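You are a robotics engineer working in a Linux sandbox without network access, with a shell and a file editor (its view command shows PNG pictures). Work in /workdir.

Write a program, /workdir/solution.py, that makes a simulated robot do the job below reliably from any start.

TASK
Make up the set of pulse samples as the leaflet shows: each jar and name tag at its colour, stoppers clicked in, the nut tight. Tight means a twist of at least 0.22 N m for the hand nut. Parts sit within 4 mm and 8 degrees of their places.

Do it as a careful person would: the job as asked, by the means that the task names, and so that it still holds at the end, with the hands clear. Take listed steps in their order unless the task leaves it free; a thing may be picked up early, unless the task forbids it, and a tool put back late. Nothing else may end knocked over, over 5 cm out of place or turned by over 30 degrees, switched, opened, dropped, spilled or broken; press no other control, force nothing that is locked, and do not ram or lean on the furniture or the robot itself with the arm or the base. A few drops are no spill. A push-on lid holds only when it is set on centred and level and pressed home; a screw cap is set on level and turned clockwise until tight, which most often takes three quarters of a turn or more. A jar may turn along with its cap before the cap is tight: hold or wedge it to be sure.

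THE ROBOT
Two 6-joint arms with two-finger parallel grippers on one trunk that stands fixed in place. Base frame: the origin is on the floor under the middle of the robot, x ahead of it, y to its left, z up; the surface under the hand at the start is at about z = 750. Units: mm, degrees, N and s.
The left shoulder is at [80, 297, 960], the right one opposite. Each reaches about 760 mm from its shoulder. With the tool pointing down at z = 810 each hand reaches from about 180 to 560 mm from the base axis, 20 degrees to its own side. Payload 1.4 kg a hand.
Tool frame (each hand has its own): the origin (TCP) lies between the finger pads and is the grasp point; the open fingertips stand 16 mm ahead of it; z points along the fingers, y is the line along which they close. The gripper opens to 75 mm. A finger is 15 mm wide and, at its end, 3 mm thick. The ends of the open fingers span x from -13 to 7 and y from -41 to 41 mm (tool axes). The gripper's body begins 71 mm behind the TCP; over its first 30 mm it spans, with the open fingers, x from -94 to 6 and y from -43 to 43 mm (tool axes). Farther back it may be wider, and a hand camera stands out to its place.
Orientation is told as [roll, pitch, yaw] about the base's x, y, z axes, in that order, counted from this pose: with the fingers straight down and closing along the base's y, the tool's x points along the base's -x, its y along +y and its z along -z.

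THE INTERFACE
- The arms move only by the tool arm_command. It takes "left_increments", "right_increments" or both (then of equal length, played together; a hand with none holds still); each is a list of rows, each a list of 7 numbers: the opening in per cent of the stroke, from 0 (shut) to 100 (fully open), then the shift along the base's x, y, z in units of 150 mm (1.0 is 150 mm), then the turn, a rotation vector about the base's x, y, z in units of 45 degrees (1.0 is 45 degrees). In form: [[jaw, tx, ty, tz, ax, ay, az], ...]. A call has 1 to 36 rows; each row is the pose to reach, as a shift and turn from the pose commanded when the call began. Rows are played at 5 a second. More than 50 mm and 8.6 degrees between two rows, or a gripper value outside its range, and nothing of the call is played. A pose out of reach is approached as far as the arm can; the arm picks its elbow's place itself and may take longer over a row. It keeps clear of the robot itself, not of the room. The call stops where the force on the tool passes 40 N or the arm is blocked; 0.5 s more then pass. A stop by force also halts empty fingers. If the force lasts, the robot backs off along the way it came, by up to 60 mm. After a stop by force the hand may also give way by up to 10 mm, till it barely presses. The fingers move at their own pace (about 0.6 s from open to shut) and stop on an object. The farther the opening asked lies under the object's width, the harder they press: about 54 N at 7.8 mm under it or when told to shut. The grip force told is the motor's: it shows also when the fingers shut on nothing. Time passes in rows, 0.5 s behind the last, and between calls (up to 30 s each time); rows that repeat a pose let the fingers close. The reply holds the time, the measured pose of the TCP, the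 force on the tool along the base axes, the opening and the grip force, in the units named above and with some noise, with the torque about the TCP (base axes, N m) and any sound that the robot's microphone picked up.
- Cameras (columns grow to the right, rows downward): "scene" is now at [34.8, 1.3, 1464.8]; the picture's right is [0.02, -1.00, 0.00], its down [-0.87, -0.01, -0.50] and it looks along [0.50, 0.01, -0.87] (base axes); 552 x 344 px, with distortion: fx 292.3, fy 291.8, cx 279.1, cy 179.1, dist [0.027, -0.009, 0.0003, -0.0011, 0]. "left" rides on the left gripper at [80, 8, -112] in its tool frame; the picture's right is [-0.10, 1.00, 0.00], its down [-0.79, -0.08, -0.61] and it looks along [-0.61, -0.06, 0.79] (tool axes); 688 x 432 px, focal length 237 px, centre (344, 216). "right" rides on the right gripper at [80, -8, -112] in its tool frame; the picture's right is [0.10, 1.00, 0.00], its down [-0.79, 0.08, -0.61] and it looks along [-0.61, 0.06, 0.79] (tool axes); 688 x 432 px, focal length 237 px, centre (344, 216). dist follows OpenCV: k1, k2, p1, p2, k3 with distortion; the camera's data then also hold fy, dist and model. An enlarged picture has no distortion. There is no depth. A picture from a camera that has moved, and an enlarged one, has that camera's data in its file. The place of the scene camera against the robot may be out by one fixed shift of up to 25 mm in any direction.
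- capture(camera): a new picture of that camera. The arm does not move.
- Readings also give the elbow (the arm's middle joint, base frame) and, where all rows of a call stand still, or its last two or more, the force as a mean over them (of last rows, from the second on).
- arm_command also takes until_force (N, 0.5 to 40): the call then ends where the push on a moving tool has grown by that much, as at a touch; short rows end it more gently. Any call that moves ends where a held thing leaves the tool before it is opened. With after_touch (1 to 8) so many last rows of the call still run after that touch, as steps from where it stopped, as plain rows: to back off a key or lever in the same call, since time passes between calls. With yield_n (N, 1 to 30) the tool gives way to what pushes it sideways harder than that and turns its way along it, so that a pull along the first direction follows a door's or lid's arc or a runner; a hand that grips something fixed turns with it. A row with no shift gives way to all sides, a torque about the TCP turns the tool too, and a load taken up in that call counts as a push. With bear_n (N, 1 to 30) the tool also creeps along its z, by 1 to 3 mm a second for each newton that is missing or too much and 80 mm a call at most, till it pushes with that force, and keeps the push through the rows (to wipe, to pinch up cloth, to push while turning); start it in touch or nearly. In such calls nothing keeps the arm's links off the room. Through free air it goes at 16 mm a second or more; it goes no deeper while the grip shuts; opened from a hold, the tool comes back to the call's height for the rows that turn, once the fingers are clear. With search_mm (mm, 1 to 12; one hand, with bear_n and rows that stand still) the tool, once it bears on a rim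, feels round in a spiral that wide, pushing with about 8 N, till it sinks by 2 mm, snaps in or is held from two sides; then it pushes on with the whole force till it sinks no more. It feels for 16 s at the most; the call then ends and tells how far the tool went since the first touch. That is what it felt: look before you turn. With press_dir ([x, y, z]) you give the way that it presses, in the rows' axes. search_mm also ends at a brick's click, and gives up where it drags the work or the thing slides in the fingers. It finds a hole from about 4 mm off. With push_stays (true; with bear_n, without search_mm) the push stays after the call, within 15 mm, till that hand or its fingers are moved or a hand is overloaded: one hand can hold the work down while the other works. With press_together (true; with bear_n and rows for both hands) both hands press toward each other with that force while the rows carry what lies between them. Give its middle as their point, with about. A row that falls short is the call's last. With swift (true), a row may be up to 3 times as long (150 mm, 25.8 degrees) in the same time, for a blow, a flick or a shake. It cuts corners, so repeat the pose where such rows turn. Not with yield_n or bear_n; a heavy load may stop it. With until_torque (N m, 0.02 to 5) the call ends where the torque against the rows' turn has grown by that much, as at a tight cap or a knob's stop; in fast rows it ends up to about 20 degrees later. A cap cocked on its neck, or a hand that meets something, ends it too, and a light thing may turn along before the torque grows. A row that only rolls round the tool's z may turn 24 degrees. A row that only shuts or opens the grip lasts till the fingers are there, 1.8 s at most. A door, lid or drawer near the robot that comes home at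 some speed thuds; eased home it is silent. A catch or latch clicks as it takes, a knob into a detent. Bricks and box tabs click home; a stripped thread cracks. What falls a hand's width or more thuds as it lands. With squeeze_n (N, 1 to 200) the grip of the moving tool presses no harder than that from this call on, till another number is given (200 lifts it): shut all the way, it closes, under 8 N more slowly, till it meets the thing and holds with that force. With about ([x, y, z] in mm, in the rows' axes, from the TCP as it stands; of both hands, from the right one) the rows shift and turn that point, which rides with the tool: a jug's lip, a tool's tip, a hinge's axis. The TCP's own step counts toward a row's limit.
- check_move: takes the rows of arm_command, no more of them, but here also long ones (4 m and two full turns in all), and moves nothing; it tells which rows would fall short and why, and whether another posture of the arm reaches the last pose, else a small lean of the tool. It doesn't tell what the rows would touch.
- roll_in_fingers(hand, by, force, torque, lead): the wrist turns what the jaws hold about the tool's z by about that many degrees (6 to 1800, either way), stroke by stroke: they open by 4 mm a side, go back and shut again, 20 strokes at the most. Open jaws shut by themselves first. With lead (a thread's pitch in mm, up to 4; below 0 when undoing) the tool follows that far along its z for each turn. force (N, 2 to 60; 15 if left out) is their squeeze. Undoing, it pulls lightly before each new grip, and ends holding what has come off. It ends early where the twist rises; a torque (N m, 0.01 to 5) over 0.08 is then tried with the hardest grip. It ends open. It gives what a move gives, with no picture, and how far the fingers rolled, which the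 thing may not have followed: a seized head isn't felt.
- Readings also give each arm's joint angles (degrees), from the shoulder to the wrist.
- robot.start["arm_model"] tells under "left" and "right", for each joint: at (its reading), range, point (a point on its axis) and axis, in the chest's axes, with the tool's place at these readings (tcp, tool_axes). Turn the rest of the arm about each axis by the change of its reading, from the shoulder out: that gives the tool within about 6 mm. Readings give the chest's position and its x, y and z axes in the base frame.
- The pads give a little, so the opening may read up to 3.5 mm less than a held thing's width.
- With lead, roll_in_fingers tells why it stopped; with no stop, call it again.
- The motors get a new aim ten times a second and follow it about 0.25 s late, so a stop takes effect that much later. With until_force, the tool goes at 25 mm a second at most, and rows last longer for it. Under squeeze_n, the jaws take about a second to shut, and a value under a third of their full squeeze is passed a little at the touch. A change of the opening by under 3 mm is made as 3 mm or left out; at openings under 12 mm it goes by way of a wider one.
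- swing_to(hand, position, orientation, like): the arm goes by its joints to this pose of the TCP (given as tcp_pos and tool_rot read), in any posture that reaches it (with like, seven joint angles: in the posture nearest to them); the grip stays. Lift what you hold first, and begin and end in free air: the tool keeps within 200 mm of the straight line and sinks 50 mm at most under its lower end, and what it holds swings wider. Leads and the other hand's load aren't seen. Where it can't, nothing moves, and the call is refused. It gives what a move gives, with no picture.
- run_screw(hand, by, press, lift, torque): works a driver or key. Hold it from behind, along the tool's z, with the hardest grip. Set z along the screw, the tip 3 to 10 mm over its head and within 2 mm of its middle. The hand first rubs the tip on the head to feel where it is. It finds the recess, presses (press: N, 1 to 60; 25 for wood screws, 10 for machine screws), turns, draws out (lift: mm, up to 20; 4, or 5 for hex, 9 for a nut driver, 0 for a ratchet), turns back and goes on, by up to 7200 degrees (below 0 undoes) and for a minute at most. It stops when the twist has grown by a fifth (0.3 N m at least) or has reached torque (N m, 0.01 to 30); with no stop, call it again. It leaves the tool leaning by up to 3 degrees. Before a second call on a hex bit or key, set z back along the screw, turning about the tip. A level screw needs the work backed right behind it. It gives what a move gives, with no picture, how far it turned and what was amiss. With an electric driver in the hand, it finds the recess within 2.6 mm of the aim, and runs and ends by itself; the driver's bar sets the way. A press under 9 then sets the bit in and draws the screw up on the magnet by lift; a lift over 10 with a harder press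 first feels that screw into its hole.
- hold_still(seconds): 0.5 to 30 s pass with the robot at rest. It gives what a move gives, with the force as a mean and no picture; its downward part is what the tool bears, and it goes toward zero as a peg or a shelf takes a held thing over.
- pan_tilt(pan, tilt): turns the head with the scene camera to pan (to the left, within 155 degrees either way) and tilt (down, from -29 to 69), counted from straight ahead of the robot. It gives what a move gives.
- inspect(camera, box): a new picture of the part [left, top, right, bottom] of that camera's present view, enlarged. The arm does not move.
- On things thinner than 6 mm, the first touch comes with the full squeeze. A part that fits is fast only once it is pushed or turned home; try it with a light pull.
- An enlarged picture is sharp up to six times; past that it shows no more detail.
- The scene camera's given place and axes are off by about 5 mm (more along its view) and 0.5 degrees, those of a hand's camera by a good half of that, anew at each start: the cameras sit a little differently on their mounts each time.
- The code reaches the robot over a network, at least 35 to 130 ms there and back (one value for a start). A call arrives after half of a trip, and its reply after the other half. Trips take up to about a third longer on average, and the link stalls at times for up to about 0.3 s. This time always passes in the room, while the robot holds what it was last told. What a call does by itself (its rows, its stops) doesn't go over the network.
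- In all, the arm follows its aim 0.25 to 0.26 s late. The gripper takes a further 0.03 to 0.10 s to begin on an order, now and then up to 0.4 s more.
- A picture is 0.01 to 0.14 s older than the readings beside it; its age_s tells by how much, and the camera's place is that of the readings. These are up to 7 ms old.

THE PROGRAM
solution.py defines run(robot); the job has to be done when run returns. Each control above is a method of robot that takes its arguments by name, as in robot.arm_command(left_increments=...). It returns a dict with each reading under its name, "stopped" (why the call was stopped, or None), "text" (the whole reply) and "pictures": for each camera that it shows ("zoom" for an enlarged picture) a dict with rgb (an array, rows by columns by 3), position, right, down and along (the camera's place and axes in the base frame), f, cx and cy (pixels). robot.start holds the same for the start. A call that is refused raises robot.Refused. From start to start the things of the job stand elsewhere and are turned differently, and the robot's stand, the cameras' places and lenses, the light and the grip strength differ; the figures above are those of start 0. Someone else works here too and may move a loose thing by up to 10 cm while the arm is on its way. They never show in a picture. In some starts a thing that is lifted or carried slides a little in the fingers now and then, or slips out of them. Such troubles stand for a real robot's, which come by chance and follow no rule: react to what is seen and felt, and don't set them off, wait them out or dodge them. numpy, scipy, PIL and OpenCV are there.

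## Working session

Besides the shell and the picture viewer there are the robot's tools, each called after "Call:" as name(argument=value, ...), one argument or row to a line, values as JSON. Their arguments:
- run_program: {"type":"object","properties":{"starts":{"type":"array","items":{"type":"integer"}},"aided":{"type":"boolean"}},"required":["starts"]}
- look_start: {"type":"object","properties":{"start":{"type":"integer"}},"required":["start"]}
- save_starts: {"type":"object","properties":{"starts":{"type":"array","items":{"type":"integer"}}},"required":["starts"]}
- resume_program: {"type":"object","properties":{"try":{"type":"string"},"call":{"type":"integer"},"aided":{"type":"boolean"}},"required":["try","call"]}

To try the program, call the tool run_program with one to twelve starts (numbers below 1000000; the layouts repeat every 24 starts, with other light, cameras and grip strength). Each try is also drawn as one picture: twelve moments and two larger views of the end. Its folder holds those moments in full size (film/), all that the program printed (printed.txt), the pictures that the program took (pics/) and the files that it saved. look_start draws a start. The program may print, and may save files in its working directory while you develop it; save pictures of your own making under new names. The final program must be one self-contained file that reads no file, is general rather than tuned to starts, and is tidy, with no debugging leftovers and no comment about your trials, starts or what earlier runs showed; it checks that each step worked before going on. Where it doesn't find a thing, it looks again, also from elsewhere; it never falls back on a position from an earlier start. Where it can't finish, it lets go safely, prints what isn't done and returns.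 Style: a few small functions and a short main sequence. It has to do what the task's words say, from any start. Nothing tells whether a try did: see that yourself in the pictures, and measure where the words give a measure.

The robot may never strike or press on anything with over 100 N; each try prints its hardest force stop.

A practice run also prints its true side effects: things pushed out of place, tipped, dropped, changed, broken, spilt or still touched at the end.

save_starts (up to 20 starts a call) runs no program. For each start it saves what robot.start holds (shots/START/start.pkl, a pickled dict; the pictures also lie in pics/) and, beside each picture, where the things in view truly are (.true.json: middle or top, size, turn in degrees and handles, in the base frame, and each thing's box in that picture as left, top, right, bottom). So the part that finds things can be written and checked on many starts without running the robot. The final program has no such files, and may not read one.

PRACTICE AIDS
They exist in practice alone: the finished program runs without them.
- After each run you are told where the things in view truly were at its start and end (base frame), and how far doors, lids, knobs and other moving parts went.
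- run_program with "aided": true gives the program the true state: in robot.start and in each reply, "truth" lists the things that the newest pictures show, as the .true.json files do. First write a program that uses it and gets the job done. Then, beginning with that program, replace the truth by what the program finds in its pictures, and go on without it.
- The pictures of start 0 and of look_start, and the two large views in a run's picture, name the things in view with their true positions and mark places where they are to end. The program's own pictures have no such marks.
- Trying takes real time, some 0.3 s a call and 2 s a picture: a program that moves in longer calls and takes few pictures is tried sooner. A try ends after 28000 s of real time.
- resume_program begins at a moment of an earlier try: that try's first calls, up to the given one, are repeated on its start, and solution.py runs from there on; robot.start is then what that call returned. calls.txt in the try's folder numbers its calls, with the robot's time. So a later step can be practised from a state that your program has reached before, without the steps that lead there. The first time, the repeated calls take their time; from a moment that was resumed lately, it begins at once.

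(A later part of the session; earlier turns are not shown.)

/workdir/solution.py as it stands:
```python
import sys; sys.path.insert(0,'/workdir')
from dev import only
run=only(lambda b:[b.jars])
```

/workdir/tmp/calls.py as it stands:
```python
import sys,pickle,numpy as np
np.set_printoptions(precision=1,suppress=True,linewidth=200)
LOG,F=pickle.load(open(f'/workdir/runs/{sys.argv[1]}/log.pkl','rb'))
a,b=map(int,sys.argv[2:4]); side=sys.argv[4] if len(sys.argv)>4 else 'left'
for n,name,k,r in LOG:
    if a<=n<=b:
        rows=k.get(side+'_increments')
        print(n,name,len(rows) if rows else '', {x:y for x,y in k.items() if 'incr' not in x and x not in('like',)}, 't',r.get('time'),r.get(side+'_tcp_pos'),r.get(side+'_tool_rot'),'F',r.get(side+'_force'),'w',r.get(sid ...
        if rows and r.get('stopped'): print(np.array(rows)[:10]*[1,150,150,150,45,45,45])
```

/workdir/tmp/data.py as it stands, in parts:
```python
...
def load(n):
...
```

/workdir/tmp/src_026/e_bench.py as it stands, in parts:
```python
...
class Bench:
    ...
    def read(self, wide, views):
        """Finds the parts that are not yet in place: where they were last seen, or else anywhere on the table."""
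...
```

View /workdir/runs/039_start206/film.png

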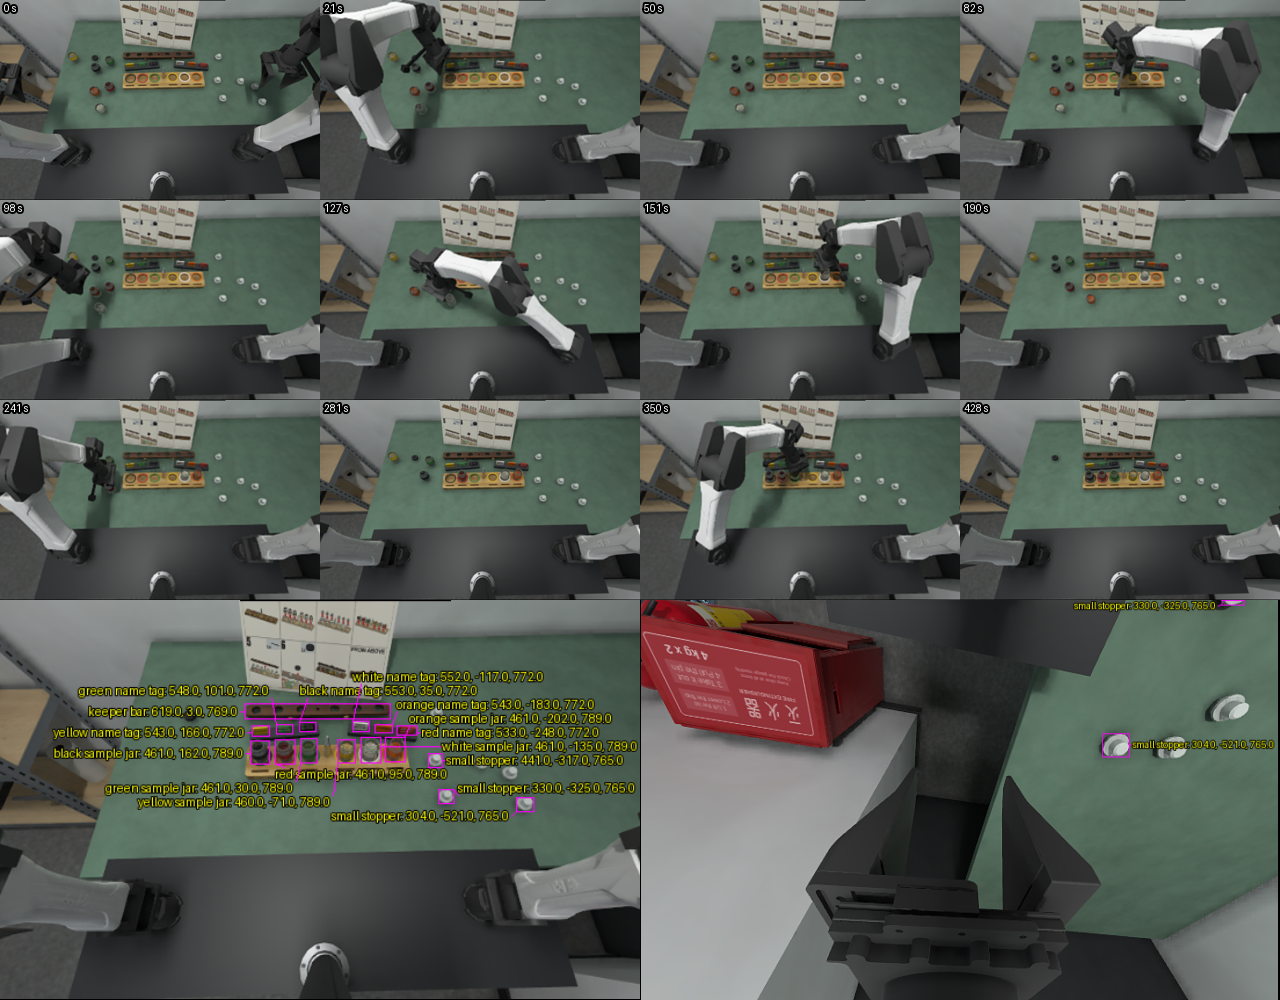

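```bash
cd /workdir && python3 tmp/calls.py 039_start206 197 210; cat > tmp/pathclear.py <<'E'
import sys,pickle,numpy as np
sys.path.insert(0,'/workdir')
import core
from core import *
np.set_printoptions(precision=1,suppress=True,linewidth=200)
LOG,F=pickle.load(open(f'/workdir/runs/{sys.argv[1]}/log.pkl','rb'))
side='left'
prev=None
for n,name,k,r in LOG:
    if n in map(int,sys.argv[2:]):
        rows=np.array(k[side+'_increments'])
        print(n,'prev tcp',prev[side+'_tcp_pos'],prev[side+'_joint angles'],'end',r[side+'_tcp_pos'],r[side+'_joint angles'],'dt',r['time']-prev['time'],len(rows))
        print(rows*[1,150,150,150,45,45,45]+np.r_[0,prev[side+'_tcp_pos'],0,0,0])
    if side+'_tcp_pos' in r: prev=r
E
python3 tmp/pathclear.py 039_start206 198 205 206
```

```text
197 inspect  {'camera': 'left', 'box': [221, 78, 466, 232]} t None None None F None w None g None  
198 arm_command 31 {} t 373.5 [604.8, 482.9, 837.9] [0.6, -24.4, 18.0] F [9.6, 3.2, -0.6] w 58.9 g 0.0  
199 inspect  {'camera': 'left', 'box': [220, 52, 465, 206]} t None None None F None w None g None  
200 arm_command 13 {} t 376.9 [608.5, 490.1, 825.9] [0.4, -23.4, 18.1] F [3.9, 1.1, -2.7] w 58.9 g 0.1  
201 arm_command 13 {} t 380.1 [611.4, 489.3, 790.4] [0.7, -24.6, 17.8] F [-13.3, -4.1, 0.3] w 58.9 g 0.1  
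202 inspect  {'camera': 'left', 'box': [223, 113, 469, 268]} t None None None F None w None g None  
203 arm_command 4 {} t 381.7 [610.7, 489.2, 793.2] [0.6, -24.9, 17.9] F [-11.8, -3.0, -0.9] w 43.8 g 60.3  
204 arm_command 4 {} t 383.0 [607.3, 488.8, 801.7] [0.5, -23.6, 18.0] F [-0.8, 0.3, -3.3] w 43.8 g 60.0  
205 arm_command 36 {} t 390.9 [461.6, -48.0, 865.1] [-3.8, -27.8, -86.6] F [-1.6, 1.5, 0.2] w 43.8 g 59.6  
206 arm_command 6 {} t 392.7 [464.4, -50.8, 824.8] [-4.3, -27.5, -86.4] F [1.2, -1.0, 1.8] w 43.8 g 59.7  
207 inspect  {'camera': 'left', 'box': [170, 34, 514, 250]} t None None None F None w None g None  
208 arm_command 19 {} t 397.2 [467.1, -52.8, 825.8] [-3.8, -28.5, -86.8] F [5.7, -3.9, -0.6] w 43.8 g 60.1  
209 arm_command 19 {} t 401.6 [466.5, -53.2, 826.0] [-3.9, -28.7, -86.9] F [6.0, -4.1, 0.8] w 43.8 g 60.0  
210 arm_command 19 {} t 405.9 [465.1, -52.7, 825.8] [-4.3, -28.5, -86.9] F [2.6, -1.1, -0.8] w 43.8 g 59.9  
198 prev tcp [461.9, 45.5, 839.5] [30.8, 50.9, 0.0, 62.5, 59.2, 74.6, -47.5] end [604.8, 482.9, 837.9] [-18.4, 67.4, 0.0, 33.4, 54.8, 90.4, -0.4] dt 10.0 31
[[ 78.7 460.3  48.2 858.9   0.1   0.4   0.2]
 [ 78.7 460.3  48.2 858.9   0.1   0.4   0.2]
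 [ 78.7 460.3  48.2 858.9   0.1   0.4   0.2]
 [ 78.7 465.   64.9 850.9   0.7   0.1   4.3]
 [ 78.7 469.4  79.9 850.4   0.6  -0.3   7.6]
 [ 78.7 474.5  97.4 849.9   0.5  -0.7  11.6]
 [ 78.7 480.4 117.3 849.4   0.4  -1.2  16. ]
 [ 78.7 487.  139.4 848.8   0.3  -1.7  21. ]
 [ 78.7 494.3 163.2 848.3   0.1  -2.2  26.4]
 [ 78.7 502.1 188.7 847.8  -0.   -2.8  32.1]
 [ 78.7 510.3 215.3 847.3  -0.2  -3.4  38.1]
 [ 78.7 515.8 243.2 828.1   0.8  -2.   44.3]
 [ 78.7 532.1 270.5 833.6   0.1  -3.8  50.6]
 [ 78.7 541.  298.7 833.1  -0.1  -4.4  56.9]
 [ 78.7 549.8 326.5 832.6  -0.2  -5.   63.2]
 [ 78.7 551.7 352.8 830.9   0.6  -4.1  69.2]
 [ 78.7 559.9 378.4 830.4   0.5  -4.7  74.9]
 [ 78.7 567.7 402.3 830.    0.5  -5.2  80.3]
 [ 78.7 574.8 424.5 829.6   0.5  -5.7  85.3]
 [ 78.7 581.3 444.4 829.2   0.5  -6.1  89.8]
 [ 78.7 586.9 462.  828.9   0.6  -6.5  93.7]
 [ 78.7 591.6 477.  828.7   0.6  -6.8  97.1]
 [ 78.7 595.3 489.2 828.5   0.6  -7.1  99.8]
 [ 78.7 595.3 489.2 828.5   0.6  -7.1  99.8]
 [ 78.7 595.3 489.2 828.5   0.6  -7.1  99.8]
 [ 78.7 600.9 490.9 835.5  -0.9  -9.7  99.8]
 [ 78.7 601.1 490.7 823.8  -0.9  -9.7  99.8]
 [ 78.7 601.1 490.7 823.8  -0.9  -9.7  99.8]
 [ 78.7 601.1 490.7 823.8  -0.9  -9.7  99.8]
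 [ 78.7 601.1 490.7 823.8  -0.9  -9.7  99.8]
 [ 78.7 601.1 490.7 823.8  -0.9  -9.7  99.8]]
205 prev tcp [607.3, 488.8, 801.7] [-18.9, 71.7, 0.0, 32.8, 51.9, 90.2, -0.8] end [461.6, -48.0, 865.1] [37.0, 56.9, 0.0, 47.0, 60.2, 66.5, -47.3] dt 7.899999999999977 36
[[   0.   594.1  484.9  800.5   -0.8    2.4    0.1]
 [   0.   586.5  482.7  826.7   -0.8    2.4    0. ]
 [   0.   583.2  482.1  864.9   -0.3    0.9   -0. ]
 [   0.   575.2  479.7  891.1   -0.3    0.9   -0.1]
 [   0.   569.9  478.2  908.2   -0.3    0.9   -0.1]
 [   0.   569.9  478.2  908.2   -0.3    0.9   -0.1]
 [   0.   569.9  478.2  908.2   -0.3    0.9   -0.1]
 [   0.   570.3  459.8  901.1   -0.8    0.8   -3.8]
 [   0.   566.5  444.6  900.7   -0.9    0.7   -6.9]
 [   0.   562.2  427.   900.4   -1.     0.6  -10.5]
 [   0.   557.3  407.1  900.    -1.1    0.5  -14.4]
 [   0.   551.8  385.2  899.7   -1.3    0.4  -18.9]
 [   0.   546.   361.5  899.4   -1.5    0.3  -23.7]
 [   0.   539.8  336.1  899.2   -1.6    0.2  -28.8]
 [   0.   533.2  309.3  899.1   -1.8    0.1  -34.3]
 [   0.   526.5  281.4  899.    -2.    -0.   -39.9]
 [   0.   519.6  252.8  899.    -2.2   -0.1  -45.8]
 [   0.   509.6  224.   898.3   -2.6    0.5  -51.7]
 [   0.   499.6  195.5  897.8   -3.1    1.2  -57.6]
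 [   0.   498.3  165.5  886.5   -3.6    2.1  -63.5]
 [   0.   491.7  137.   886.8   -3.7    2.   -69.3]
 [   0.   485.3  109.2  887.    -3.9    2.   -75. ]
 [   0.   479.1   82.6  887.3   -4.1    1.9  -80.4]
 [   0.   473.3   57.4  887.6   -4.3    1.9  -85.6]
 [   0.   467.9   33.8  887.9   -4.4    1.9  -90.4]
 [   0.   462.9   12.1  888.2   -4.6    1.9  -94.8]
 [   0.   458.4   -7.5  888.5   -4.7    1.9  -98.8]
 [   0.   454.3  -24.8  888.8   -4.9    1.8 -102.3]
 [   0.   450.7  -39.8  889.    -5.     1.8 -105.4]
 [   0.   447.6  -52.3  889.2   -5.1    1.8 -107.9]
 [   0.   447.6  -52.3  889.2   -5.1    1.8 -107.9]
 [   0.   447.6  -52.3  889.2   -5.1    1.8 -107.9]
 [   0.   451.2  -55.   890.6   -4.3   -0.9 -107.8]
 [   0.   452.8  -56.4  868.1   -4.3   -0.7 -107.5]
 [   0.   452.6  -56.3  843.8   -4.8    0.8 -107.2]
 [   0.   451.2  -55.4  819.4   -5.2    2.3 -107. ]]
206 prev tcp [461.6, -48.0, 865.1] [37.0, 56.9, 0.0, 47.0, 60.2, 66.5, -47.3] end [464.4, -50.8, 824.8] [37.0, 60.0, 0.0, 50.2, 54.4, 66.6, -47.1] dt 1.8000000000000114 6
[[  0.  462.5 -48.8 842.6   0.1   0.1   0.3]
 [  0.  463.1 -49.4 827.8   0.2   0.1   0.5]
 [  0.  463.1 -49.4 827.8   0.2   0.1   0.5]
 [  0.  463.1 -49.4 827.8   0.2   0.1   0.5]
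 [  0.  463.1 -49.4 827.8   0.2   0.1   0.5]
 [  0.  463.1 -49.4 827.8   0.2   0.1   0.5]]
```

```bash
cd /workdir && cat > tmp/slow.py <<'E'
import sys,pickle,glob,numpy as np
np.set_printoptions(precision=1,suppress=True,linewidth=200)
for d in sorted(glob.glob('/workdir/runs/03[349]_*')):
    try: LOG,F=pickle.load(open(d+'/log.pkl','rb'))
    except Exception as e: continue
    prev=None;pn=None
    for n,name,k,r in LOG:
        if name=='arm_command' and prev:
            side='left' if 'left_increments' in k else 'right'
            rows=k[side+'_increments']; dt=r['time']-prev['time']; ex=dt-0.2*len(rows)-0.6
            if ex>1.2 and len(rows)>8 and 'until_torque' not in k: print(d[-12:],n,side,len(rows),round(ex,1),pn,prev[side+'_tcp_pos'],'->',r[side+'_tcp_pos'],np.array(prev[side+'_joint angles']),np.array(r[side+'_joint angles']))
        if 'time' in r: prev=r
        pn=name
E
python3 tmp/slow.py | head -60; python3 tmp/slow.py | wc -l
```

```text
033_start145 151 left 30 2.5 inspect [458.5, 135.3, 842.6] -> [595.8, 529.2, 853.1] [ 22.   39.2   0.   82.4  50.   78.5 -43.5] [-23.2  61.    0.   43.6  46.   90.1   1.6]
033_start145 228 right 28 2.4 arm_command [465.7, 16.2, 857.9] -> [468.7, -302.2, 807.7] [38.2 59.1  0.  43.2 63.6 90.7 -0.4] [ 0.2 39.1  0.  91.3 40.  91.9  2.1]
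033_start145 524 left 30 2.6 inspect [451.0, 232.0, 848.9] -> [601.1, 320.9, 791.9] [ 13.   22.7   0.  108.3  34.5  82.8 -75.1] [ -4.3  50.7   0.   78.7  18.9  80.  -12.8]
033_start149 80 left 31 2.3 inspect [456.9, 98.3, 839.7] -> [276.0, 375.6, 838.6] [27.1 59.9  0.  47.3 75.5 91.2  2.8] [-18.7  -1.3   0.  138.9  32.4  99.   33.2]
033_start149 254 right 24 1.2 arm_command [455.0, -69.5, 864.8] -> [590.1, -309.9, 811.1] [29.6 40.2  0.  75.9 48.8 89.1  3.4] [-1.4 63.6  0.  45.5 55.2 89.9  3.2]
033_start149 300 right 35 2.7 arm_command [454.9, 96.2, 871.3] -> [637.7, -394.5, 811.6] [44.5 55.6  0.  49.1 48.5 89.2  4.7] [-11.3  57.3   0.   62.5  25.6  79.9 -11.1]
033_start149 438 right 36 1.6 inspect [413.9, -197.9, 816.0] -> [618.7, -181.0, 805.9] [ 15.8  25.5   0.  111.7  27.3  94.3  19.2] [ 10.9  63.3   0.   48.7  50.3  71.8 -77.2]
033_start153 115 left 24 2.4 inspect [456.6, 161.4, 847.5] -> [413.1, 509.3, 842.0] [19.2 32.6  0.  92.5 39.3 92.6 10.4] [-30.9  30.8   0.   96.8  36.3  88.1  -5.1]
033_start153 287 right 36 2.8 arm_command [451.7, 99.9, 871.0] -> [566.5, -406.7, 814.3] [45.5 63.4  0.  33.3 60.3 90.8  3.4] [-11.8  55.7   0.   60.   46.2  90.9   2.7]
033_start153 431 right 36 1.5 inspect [413.0, -197.9, 822.0] -> [613.9, -85.2, 809.1] [ 15.9  23.3   0.  113.7  25.5  94.   17.4] [ 18.   64.    0.   49.   43.   64.8 -72.5]
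033_start156 259 right 27 1.2 arm_command [456.2, -117.8, 867.1] -> [513.9, -454.3, 816.1] [25.  34.3  0.  85.1 44.5 91.6  2.7] [-18.   47.1   0.   75.4  40.7  92.5   1.5]
033_start159 239 right 24 2.6 arm_command [452.6, 93.6, 881.5] -> [518.2, -134.8, 817.0] [46.3 58.4  0.  40.8 56.2 94.  -0.6] [21.  47.1  0.  75.4 39.  93.3 -0.7]
033_start162 249 right 26 1.3 arm_command [459.9, -75.0, 862.2] -> [513.0, -382.6, 810.1] [29.5 43.3  0.  70.8 53.3 89.8 -1.4] [-10.   46.6   0.   77.4  42.8  91.1   0.6]
033_start162 288 right 35 2.8 arm_command [462.3, 91.9, 868.7] -> [610.6, -370.6, 808.7] [44.4 61.9  0.  36.9 57.2 90.1 -1.4] [-6.2 61.9  0.  50.3 45.3 97.8 14.9]
034_start168 83 left 22 1.2 inspect [458.8, 141.9, 847.8] -> [386.5, 413.9, 846.5] [22.9 33.2  0.  91.7 37.9 93.8  1.7] [-17.2   6.7   0.  133.5   7.4  94.6   1.4]
034_start168 157 left 29 2.2 inspect [459.1, 209.9, 845.2] -> [591.2, 555.6, 834.1] [ 14.1  30.1   0.   96.8  39.5  83.3 -41.8] [-24.5  60.9   0.   48.9  38.7  94.4   0.9]
034_start168 240 right 28 1.3 arm_command [456.5, -29.6, 862.0] -> [486.9, -414.1, 803.9] [33.6 51.2  0.  57.  60.8 88.1  1. ] [-15.6  36.6   0.   97.8  24.   89.1   3.1]
034_start168 259 right 36 3.0 arm_command [459.0, 67.5, 860.0] -> [473.9, -469.7, 808.6] [42.1 56.7  0.  48.5 52.7 88.4  1.3] [-22.9  45.    0.   80.5  42.6  89.4   3.5]
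034_start168 535 left 35 5.2 inspect [455.5, 51.9, 859.8] -> [703.7, 299.6, 803.9] [ 30.6  26.2   0.  105.1  17.7  72.9 -59.1] [ 1.2 68.1  0.  46.9 22.1 94.7  1.3]
034_start170 154 left 26 1.8 inspect [461.9, 212.7, 845.6] -> [509.1, 454.2, 841.7] [ 11.5  32.4   0.   92.9  43.8  77.6 -44.7] [-19.2  46.5   0.   70.2  48.9  89.1  -0.8]
034_start170 236 right 33 1.3 arm_command [460.2, -28.3, 866.0] -> [503.2, -492.0, 808.6] [33.3 51.1  0.  56.3 60.8 88.   1.8] [-24.5  44.3   0.   83.2  31.   87.8   3.4]
034_start170 255 right 35 3.0 arm_command [463.3, 67.7, 858.0] -> [561.6, -380.1, 804.4] [41.2 59.1  0.  44.3 55.2 87.   2.2] [-9.9 63.6  0.  46.7 59.  88.3  3.1]
034_start172 143 left 32 3.3 inspect [463.4, 181.9, 842.3] -> [597.9, 543.9, 842.8] [ 15.8  37.    0.   85.9  51.9  75.5 -64.1] [-24.4  67.6   0.   32.9  51.4  89.2  -2.9]
034_start172 217 right 27 2.5 arm_command [459.5, 81.5, 880.6] -> [512.2, -229.8, 810.3] [43.6 65.2  0.  27.2 66.6 90.4  2.7] [ 9.  44.8  0.  80.7 40.1 91.4  3.6]
034_start172 473 left 31 3.2 inspect [459.7, 156.0, 853.6] -> [684.3, 352.9, 795.9] [ 15.1  23.4   0.  108.4  27.6  63.7 -77.3] [ -6.9  69.2   0.   44.1  29.6  78.1 -16.5]
034_start175 114 left 21 1.9 inspect [455.1, 38.4, 850.1] -> [401.3, 271.4, 846.1] [33.3 41.9  0.  76.8 43.1 90.8  5.1] [  4.6  16.3   0.  117.1  29.4  91.    5.8]
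034_start175 289 right 36 4.0 arm_command [456.8, 39.0, 864.4] -> [692.2, -404.9, 810.3] [39.6 62.7  0.  35.1 68.  86.7 -1.5] [-10.1  65.5   0.   51.   19.7  86.9  -1.2]
034_start176 256 right 34 2.0 arm_command [454.9, 23.8, 858.4] -> [591.5, -438.7, 809.6] [39.  59.5  0.  42.3 65.2 88.7 -0.5] [-14.7  53.5   0.   67.7  30.3  89.5  -0.6]
034_start176 279 right 35 3.9 arm_command [457.4, 120.4, 856.3] -> [652.6, -287.0, 802.1] [46.3 60.3  0.  44.1 46.9 88.7 -0.6] [ 1.2 61.6  0.  55.5 29.6 89.6 -0.6]
034_start176 513 left 36 1.6 inspect [457.1, 227.6, 865.4] -> [605.1, 365.0, 775.8] [  9.8  16.7   0.  114.6  26.5  74.3 -77.3] [-7.5 63.7  0.  54.  40.7 88.1  1.6]
034_start178 250 right 32 3.0 arm_command [458.3, 80.6, 867.2] -> [645.5, -292.0, 814.8] [43.9 61.3  0.  37.9 59.1 90.9  0.8] [ 1.1 60.7  0.  53.6 34.4 91.1 -0.2]
034_start178 267 right 36 5.1 arm_command [454.0, 142.8, 867.8] -> [651.6, -438.3, 816.4] [48.7 62.8  0.  37.5 48.7 91.7  1. ] [-12.8  62.7   0.   51.   30.5  91.1  -0.8]
034_start179 171 left 24 6.8 inspect [462.1, 87.0, 841.9] -> [437.7, 397.1, 821.2] [ 26.7  40.3   0.   81.   44.4  78.6 -32.5] [-14.4  34.6   0.   95.   51.   75.2 -84.3]
034_start179 275 right 26 2.6 arm_command [457.9, 80.3, 872.7] -> [446.0, -245.8, 808.0] [44.  66.5  0.  26.2 67.3 91.6  2.3] [  7.9  31.9   0.  103.5  30.6  90.5   3.1]
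034_start179 534 left 36 3.4 inspect [458.6, 281.9, 848.8] -> [600.3, 433.4, 793.3] [ -0.1  20.4   0.  112.5  31.7  68.9 -91.7] [-13.9  63.8   0.   50.1  43.6  89.2  -2.9]
034_start181 95 left 25 3.0 inspect [456.5, 50.3, 840.4] -> [344.3, 347.6, 838.4] [32.3 46.7  0.  70.1 50.4 89.5 -2.5] [ -9.1  10.4   0.  126.4  30.8  90.2  -1.8]
034_start181 321 right 33 3.2 arm_command [460.3, 40.8, 861.6] -> [691.4, -364.1, 812.0] [40.7 55.3  0.  50.  55.7 90.3 -2.1] [ -9.7  69.1   0.   42.2  30.2  67.9 -28. ]
034_start181 467 right 36 1.3 inspect [411.9, -253.5, 814.8] -> [602.5, -183.2, 804.9] [  7.9  25.4   0.  111.9  29.7  92.2   5.4] [ 14.7  60.9   0.   53.4  50.7  83.7 -79.8]
039_start206 198 left 31 3.2 inspect [461.9, 45.5, 839.5] -> [604.8, 482.9, 837.9] [ 30.8  50.9   0.   62.5  59.2  74.6 -47.5] [-18.4  67.4   0.   33.4  54.8  90.4  -0.4]
39
```

```bash
cd /workdir && cat runs/035_start206/printed.txt; echo; cat runs/039_start206/printed.txt; grep -n "tilt\|FAILED\|SETBACK\|search black jar" runs/039_start206/log.txt; python3 - <<'E'
a=open('/workdir/runs/035_start206/calls.txt').read().splitlines()[:200]
b=open('/workdir/runs/039_start206/calls.txt').read().splitlines()[:220]
for i in range(55,200,1):
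    if i%1==0: print(a[i][:32].ljust(34),b[i][:32])
E
```

```text
Setback: the stopper of the black jar does not go in
Setback: the stopper of the black jar does not go in
Setback: the left arm cannot reach [331. -39. 778.]
Setback: the stopper of the black jar does not go in
Setback: the left arm cannot reach [337. -45. 782.]
Setback: the stopper of the black jar does not go in
Not done: stopper of the black jar, black name tag, red name tag, green name tag, yellow name tag, white name tag, orange name tag, keeper bar, hand nut, tightening the nut

Setback: the black jar is not where it was
real 632s calls 219
18:   search black jar 0.54 [526.5  352.21 750.  ]
38:   search black jar 0.54 [526.45 352.32 750.  ]
42:white jar left tilt 15 [285.75 292.18 750.  ] -> [330. 148. 750.]
52:white jar right tilt 15 [329.25 150.06 749.91] -> [ 467.35 -136.28  757.49]
69:orange jar left tilt 15 [380.52 334.94 750.  ] -> [330. 148. 750.]
79:orange jar right tilt 15 [332.65 148.4  750.06] -> [ 467.7  -202.28  757.49]
96:red jar left tilt 15 [405.33 262.48 750.  ] -> [466.11  95.72 757.49]
113:black jar left tilt 15 [526.45 352.32 750.  ] -> [465.76 161.72 757.49]
115:FAILED the black jar is not where it was
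116:SETBACK the black jar is not where it was
132:   search black jar 0.53 [474.19 298.91 750.  ]
134:black jar left tilt 15 [474.19 298.91 750.  ] -> [465.62 161.62 757.47]
150:green jar left tilt 20 [575.36 282.04 750.  ] -> [466.34  29.63 757.47]
170:yellow jar left tilt 30 [606.62 493.73 750.  ] -> [466.88 -70.37 757.47]
56 91.0 s capture                  56 88.5 s capture
57 91.0 s inspect                  57 88.6 s inspect
58 91.1 s inspect                  58 88.7 s inspect
59 91.2 s inspect                  59 88.8 s inspect
60 91.2 s inspect                  60 88.8 s inspect
61 91.3 s inspect                  61 88.9 s inspect
62 91.4 s inspect                  62 89.0 s inspect
63 104.6 s swing_to                63 98.5 s swing_to
64 107.6 s arm_command             64 101.5 s arm_command
65 107.7 s inspect                 65 101.5 s inspect
66 110.8 s arm_command             66 104.6 s arm_command
67 110.9 s inspect                 67 104.7 s inspect
68 112.4 s arm_command             68 106.2 s arm_command
69 114.0 s arm_command             69 107.8 s arm_command
70 118.4 s arm_command             70 112.2 s arm_command
71 118.4 s inspect                 71 112.2 s inspect
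72 120.5 s arm_command             72 114.3 s arm_command
73 121.8 s arm_command             73 115.6 s arm_command
74 123.8 s arm_command             74 117.6 s arm_command
75 123.9 s inspect                 75 117.7 s inspect
76 125.9 s arm_command             76 119.7 s arm_command
77 127.9 s swing_to                77 121.7 s swing_to
78 130.4 s swing_to                78 124.2 s swing_to
79 133.6 s arm_command             79 127.4 s arm_command
80 133.7 s inspect                 80 127.4 s inspect
81 136.4 s arm_command             81 130.2 s arm_command
82 136.5 s inspect                 82 132.5 s arm_command
83 138.0 s arm_command             83 132.6 s inspect
84 139.4 s arm_command             84 134.1 s arm_command
85 145.8 s arm_command             85 135.5 s arm_command
86 145.8 s inspect                 86 141.9 s arm_command
87 150.3 s arm_command             87 142.0 s inspect
88 152.7 s arm_command             88 146.4 s arm_command
89 154.8 s arm_command             89 150.8 s arm_command
90 156.2 s arm_command             90 153.2 s arm_command
91 158.2 s arm_command             91 155.3 s arm_command
92 158.3 s inspect                 92 156.7 s arm_command
93 162.2 s arm_command             93 158.7 s arm_command
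94 164.3 s swing_to                94 158.8 s inspect
95 166.0 s swing_to                95 162.7 s arm_command
96 169.0 s arm_command             96 164.8 s swing_to
97 169.0 s inspect                 97 166.4 s swing_to
98 172.0 s arm_command             98 169.4 s arm_command
99 172.0 s inspect                 99 169.5 s inspect
100 173.6 s arm_command            100 172.4 s arm_command
101 174.9 s arm_command            101 172.4 s inspect
102 180.2 s arm_command            102 174.0 s arm_command
103 180.2 s inspect                103 175.3 s arm_command
104 182.4 s arm_command            104 180.6 s arm_command
105 183.8 s arm_command            105 180.6 s inspect
106 185.8 s arm_command            106 182.8 s arm_command
107 185.8 s inspect                107 184.2 s arm_command
108 188.0 s arm_command            108 186.2 s arm_command
109 190.0 s swing_to               109 186.2 s inspect
110 192.6 s swing_to               110 188.4 s arm_command
111 195.8 s arm_command            111 190.4 s swing_to
112 195.8 s inspect                112 193.1 s swing_to
113 198.6 s arm_command            113 196.3 s arm_command
114 200.9 s arm_command            114 196.3 s inspect
115 201.0 s inspect                115 199.1 s arm_command
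116 202.5 s arm_command            116 199.2 s inspect
117 203.9 s arm_command            117 201.7 s arm_command
118 210.7 s arm_command            118 203.1 s arm_command
119 210.8 s inspect                119 204.4 s arm_command
120 215.2 s arm_command            120 211.3 s arm_command
121 219.6 s arm_command            121 211.3 s inspect
122 223.9 s arm_command            122 215.8 s arm_command
123 228.3 s arm_command            123 220.2 s arm_command
124 230.7 s arm_command            124 222.5 s arm_command
125 232.9 s arm_command            125 224.9 s arm_command
126 234.3 s arm_command            126 226.3 s arm_command
127 236.2 s arm_command            127 228.3 s arm_command
128 236.3 s inspect                128 228.3 s inspect
129 237.9 s arm_command            129 229.9 s arm_command
130 239.9 s swing_to               130 231.9 s swing_to
131 241.7 s swing_to               131 233.7 s swing_to
132 244.7 s arm_command            132 236.7 s arm_command
133 244.7 s inspect                133 236.7 s inspect
134 247.5 s arm_command            134 239.5 s arm_command
135 247.5 s inspect                135 239.5 s inspect
136 249.0 s arm_command            136 241.1 s arm_command
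137 250.4 s arm_command            137 242.4 s arm_command
138 254.8 s arm_command            138 246.8 s arm_command
139 254.9 s inspect                139 246.9 s inspect
140 259.3 s arm_command            140 251.3 s arm_command
141 263.7 s arm_command            141 255.7 s arm_command
142 268.1 s arm_command            142 258.1 s arm_command
143 272.4 s arm_command            143 263.7 s arm_command
144 274.8 s arm_command            144 265.6 s arm_command
145 280.4 s arm_command            145 267.0 s arm_command
146 282.5 s arm_command            146 269.0 s arm_command
147 283.9 s arm_command            147 269.1 s inspect
148 285.9 s arm_command            148 274.1 s arm_command
149 285.9 s inspect                149 274.1 s inspect
150 291.0 s arm_command            150 275.6 s arm_command
151 291.0 s inspect                151 277.7 s arm_command
152 292.4 s arm_command            152 278.9 s arm_command
153 294.9 s arm_command            153 280.5 s swing_to
154 297.3 s arm_command            154 280.6 s capture
155 297.4 s inspect                155 280.7 s inspect
156 298.9 s arm_command            156 280.9 s capture
157 300.3 s arm_command            157 280.9 s inspect
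158 304.9 s arm_command            158 281.0 s inspect
159 305.0 s inspect                159 281.1 s inspect
160 309.4 s arm_command            160 281.1 s inspect
161 313.8 s arm_command            161 281.2 s inspect
162 316.2 s arm_command            162 281.3 s inspect
163 318.4 s arm_command            163 289.9 s swing_to
164 319.7 s arm_command            164 292.9 s arm_command
165 321.7 s arm_command            165 293.0 s inspect
166 321.8 s inspect                166 295.7 s arm_command
167 326.3 s arm_command            167 295.8 s inspect
168 326.4 s inspect                168 297.3 s arm_command
169 327.8 s arm_command            169 298.7 s arm_command
170 330.3 s arm_command            170 302.7 s arm_command
171 332.7 s arm_command            171 302.8 s inspect
172 332.8 s inspect                172 307.2 s arm_command
173 334.3 s arm_command            173 311.6 s arm_command
174 335.7 s arm_command            174 314.0 s arm_command
175 342.7 s arm_command            175 316.0 s arm_command
176 342.8 s inspect                176 317.3 s arm_command
177 347.2 s arm_command            177 319.3 s arm_command
178 351.6 s arm_command            178 319.4 s inspect
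179 354.0 s arm_command            179 323.8 s arm_command
180 359.8 s arm_command            180 323.9 s inspect
181 361.8 s arm_command            181 325.2 s arm_command
182 363.1 s arm_command            182 326.4 s arm_command
183 365.1 s arm_command            183 329.0 s arm_command
184 365.2 s inspect                184 331.4 s arm_command
185 375.4 s arm_command            185 331.4 s inspect
186 375.4 s inspect                186 332.9 s arm_command
187 377.4 s arm_command            187 334.3 s arm_command
188 378.8 s arm_command            188 341.1 s arm_command
189 380.6 s arm_command            189 341.2 s inspect
190 383.2 s arm_command            190 345.7 s arm_command
191 387.6 s arm_command            191 350.1 s arm_command
192 387.6 s inspect                192 352.4 s arm_command
193 389.2 s arm_command            193 358.2 s arm_command
194 390.8 s arm_command            194 360.2 s arm_command
195 398.6 s arm_command            195 361.6 s arm_command
196 400.4 s arm_command            196 363.5 s arm_command
197 400.4 s inspect                197 363.6 s inspect
198 405.1 s arm_command            198 373.5 s arm_command
199 409.5 s arm_command            199 373.6 s inspect
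200 413.9 s arm_command            200 376.9 s arm_command
```

```bash
cd /workdir && cat runs/038_start206/solution.py; cat runs/038_start206/printed.txt; ls runs/038_start206 runs/038_start206/pics; cp runs/038_start206/solution.py solution.py
```

```text
import sys; sys.path.insert(0,'/workdir')
def run(robot):
    print(robot.start.get("left_tcp_pos"), robot.start.get("left_tool_rot"), robot.start.get("left_joint angles"))
    robot.inspect(camera="scene", box=[170,70,370,195])
[460.8, -43.3, 850.9] [-4.0, -25.4, -86.8] [37.1, 58.5, 0.0, 46.7, 60.8, 68.2, -47.8]
runs/038_start206:
calls.txt
film
film.png
pics
printed.txt
solution.py

runs/038_start206/pics:
232_zoom.json
232_zoom.png
```

Call:
resume_program(
  try="035_start206",
  call=194,
)

```text
start 206: the program ran to its end; ended at 391 s after 1 calls; force stops 0; side effects: sample yellow is still touched; picture: runs/040_start206/film.png
truly, at the start (base frame, mm): black sample jar middle [523.0, 353.0, 781.0], turned 178.0 degrees; black name tag middle [553.0, 35.0, 772.0], turned -85.0 degrees; red sample jar middle [401.0, 264.0, 781.0], turned 145.0 degrees; red name tag middle [533.0, -248.0, 772.0], turned -98.0 degrees; green sample jar middle [572.0, 283.0, 781.0], turned 166.0 degrees; green name tag middle [548.0, 101.0, 772.0], turned -85.0 degrees; yellow sample jar middle [604.0, 495.0, 781.0], turned 165.0 degrees; yellow name tag middle [543.0, 166.0, 772.0], turned -85.0 degrees; white sample jar middle [281.0, 294.0, 781.0], turned 68.0 degrees; white name tag middle [552.0, -117.0, 772.0], turned -98.0 degrees; orange sample jar middle [376.0, 336.0, 781.0], turned -178.0 degrees; orange name tag middle [543.0, -183.0, 772.0], turned -98.0 degrees; keeper bar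 middle [619.0, 3.0, 769.0], turned -90.0 degrees; small stopper middle [330.0, -325.0, 765.0], turned 122.0 degrees; small stopper middle [304.0, -521.0, 765.0], turned -43.0 degrees; small stopper middle [441.0, -317.0, 765.0], turned -25.0 degrees
truly, at the end (base frame, mm): black sample jar middle [461.0, 162.0, 789.0], turned 167.0 degrees; black name tag middle [553.0, 35.0, 772.0], turned -85.0 degrees; red sample jar middle [461.0, 95.0, 789.0], turned 124.0 degrees; red name tag middle [533.0, -248.0, 772.0], turned -98.0 degrees; green sample jar middle [461.0, 30.0, 789.0], turned 90.0 degrees; green name tag middle [548.0, 101.0, 772.0], turned -85.0 degrees; yellow sample jar middle [604.0, 495.0, 795.0], turned 165.0 degrees; yellow name tag middle [543.0, 166.0, 772.0], turned -85.0 degrees; white sample jar middle [459.0, -136.0, 789.0], turned 50.0 degrees; white name tag middle [552.0, -117.0, 772.0], turned -98.0 degrees; orange sample jar middle [459.0, -203.0, 789.0], turned 86.0 degrees; orange name tag middle [543.0, -183.0, 772.0], turned -98.0 degrees; keeper bar middle [619.0, 3.0, 769.0], turned -90.0 degrees; small stopper middle [330.0, -325.0, 765.0], turned 122.0 degrees; small stopper middle [304.0, -521.0, 765.0], turned -43.0 degrees; small stopper middle [441.0, -317.0, 765.0], turned -25.0 degrees
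[599.5, 485.7, 780.8] [0.7, -19.8, 17.8] [-18.8, 78.5, 0.0, 23.2, 58.6, 90.4, -0.9]
```

```bash
cd /workdir && ls runs/035_start206/pics | sed -n 1,400p | grep -n png | sed -n 55,80p; python3 - <<'E'
import json,glob
for f in sorted(glob.glob('/workdir/runs/035_start206/pics/*.json'))[50:75]:
    j=json.load(open(f)); print(f[-16:], j.get('position'), j.get('along'), {k:v for k,v in j.items() if k in('time','camera','age_s')})
E
```

```text
110:142_zoom.png
112:153_zoom.png
114:158_zoom.png
116:160_zoom.png
118:165_zoom.png
120:177_zoom.png
122:179_zoom.png
124:184_zoom.png
126:188_zoom.png
128:196_zoom.png
130:198_zoom.png
132:203_zoom.png
134:207_zoom.png
136:216_zoom.png
138:219_zoom.png
140:225_zoom.png
142:231_zoom.png
144:242_zoom.png
146:247_zoom.png
148:250_zoom.png
150:254_zoom.png
152:268_zoom.png
154:270_zoom.png
156:275_zoom.png
158:286_zoom.png
160:289_zoom.png
cs/123_zoom.json [247.4, 220.1, 899.7] [0.5953, -0.4437, -0.6699] {'age_s': 0.035}
cs/128_zoom.json [245.8, 221.0, 931.8] [0.5937, -0.4306, -0.6798] {'age_s': 0.054}
cs/134_zoom.json [264.8, 64.0, 934.6] [0.3659, 0.7541, -0.5455] {'age_s': 0.027}
cs/137_zoom.json [263.8, 63.6, 887.1] [0.3738, 0.7464, -0.5507] {'age_s': 0.031}
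cs/142_zoom.json [345.6, -204.4, 905.6] [0.8389, 0.0484, -0.542] {'age_s': 0.032}
cs/153_zoom.json [346.6, -205.4, 926.8] [0.8267, 0.053, -0.5601] {'age_s': 0.028}
cs/158_zoom.json [303.9, 288.0, 936.8] [0.7061, -0.1564, -0.6905] {'age_s': 0.029}
cs/160_zoom.json [301.7, 288.3, 893.4] [0.7084, -0.1583, -0.6878] {'age_s': 0.025}
cs/165_zoom.json [377.1, 159.9, 921.3] [0.6243, -0.407, -0.6668] {'age_s': 0.024}
cs/177_zoom.json [379.2, 161.5, 939.0] [0.6082, -0.4024, -0.6843] {'age_s': 0.028}
cs/179_zoom.json [424.3, 348.0, 938.4] [0.7261, 0.0069, -0.6876] {'age_s': 0.029}
cs/184_zoom.json [425.7, 352.0, 891.3] [0.7224, 0.0028, -0.6915] {'age_s': 0.026}
cs/188_zoom.json [362.4, 185.0, 918.9] [0.7306, -0.1187, -0.6724] {'age_s': 0.053}
cs/196_zoom.json [363.6, 186.3, 937.3] [0.7103, -0.1117, -0.6949] {'age_s': 0.049}
cs/198_zoom.json [463.6, 295.3, 924.3] [0.7713, -0.1033, -0.628] {'age_s': 0.046}
cs/203_zoom.json [469.5, 298.1, 881.9] [0.7784, -0.1053, -0.6189] {'age_s': 0.036}
cs/207_zoom.json [458.2, 154.3, 905.8] [0.0452, -0.819, -0.5721] {'age_s': 0.048}
cs/216_zoom.json [460.8, 154.3, 923.3] [0.0344, -0.8197, -0.5718] {'age_s': 0.053}
cs/219_zoom.json [491.5, 453.3, 904.7] [0.8554, 0.2184, -0.4697] {'age_s': 0.032}
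cs/225_zoom.json [494.9, 459.7, 851.1] [0.8417, 0.2185, -0.4938] {'age_s': 0.025}
cs/231_zoom.json [473.2, 74.2, 876.5] [-0.0646, -0.8931, -0.4451] {'age_s': 0.053}
cs/242_zoom.json [472.9, 81.9, 896.7] [-0.08, -0.8862, -0.4564] {'age_s': 0.027}
cs/247_zoom.json [214.3, -326.7, 895.5] [0.82, -0.0184, -0.5722] {'age_s': 0.025}
cs/250_zoom.json [214.4, -324.5, 870.8] [0.8243, -0.0197, -0.5658] {'age_s': 0.031}
cs/254_zoom.json [351.1, -231.0, 945.9] [0.7942, 0.2561, -0.5511] {'age_s': 0.038}
```

View /workdir/runs/040_start206/film.png

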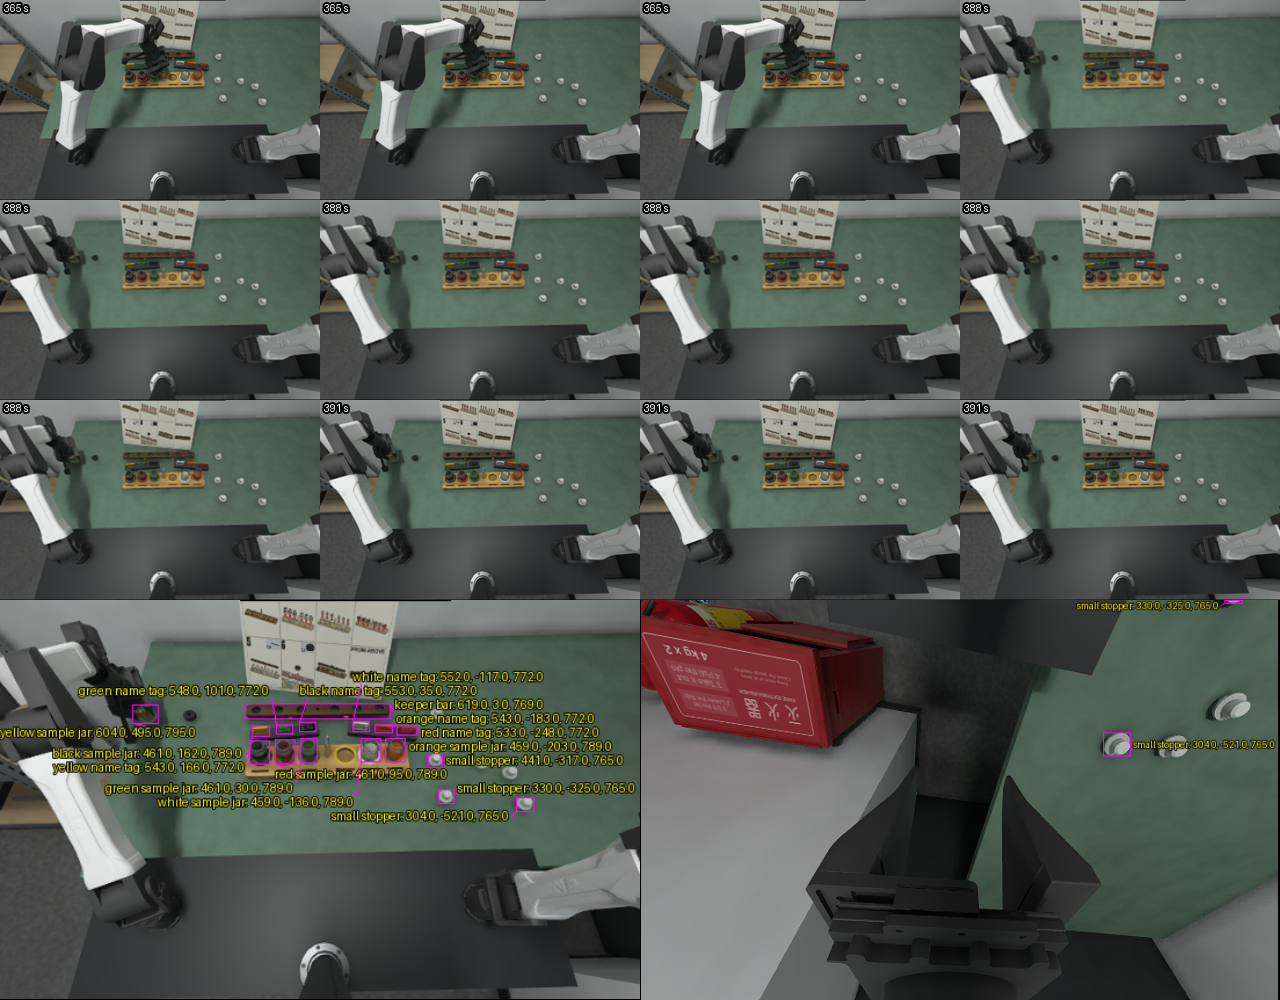

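```bash
cd /workdir && python3 - <<'E'
import json,glob,cv2,numpy as np
for run,(a,b) in (('035_start206',(215,245)),('039_start206',(225,270))):
    for f in sorted(glob.glob(f'/workdir/runs/{run}/pics/*.json')):
        n=int(f.split('/')[-1][:3])
        if a<=n<=b:
            j=json.load(open(f)); print(run,f[-13:], j.get('position'), j.get('along'))
ims=[cv2.imread(f'/workdir/runs/035_start206/pics/{n}_zoom.png') for n in (219,225,231,242)]
ims=[cv2.resize(i,(688,432)) for i in ims]
cv2.imwrite('tmp/v.png',np.vstack([np.hstack(ims[:2]),np.hstack(ims[2:])]))
E
```

```text
035_start206 216_zoom.json [460.8, 154.3, 923.3] [0.0344, -0.8197, -0.5718]
035_start206 219_zoom.json [491.5, 453.3, 904.7] [0.8554, 0.2184, -0.4697]
035_start206 225_zoom.json [494.9, 459.7, 851.1] [0.8417, 0.2185, -0.4938]
035_start206 231_zoom.json [473.2, 74.2, 876.5] [-0.0646, -0.8931, -0.4451]
035_start206 242_zoom.json [472.9, 81.9, 896.7] [-0.08, -0.8862, -0.4564]
039_start206 230_zoom.json [457.9, 155.1, 922.5] [0.0343, -0.8156, -0.5776]
039_start206 233_zoom.json [489.9, 453.0, 905.4] [0.8548, 0.2223, -0.469]
039_start206 236_zoom.json [495.9, 459.3, 858.2] [0.8567, 0.2212, -0.4662]
039_start206 241_zoom.json [472.8, 72.6, 885.2] [-0.0604, -0.9091, -0.4123]
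039_start206 253_zoom.json [473.9, 73.1, 899.1] [-0.07, -0.9083, -0.4125]
```

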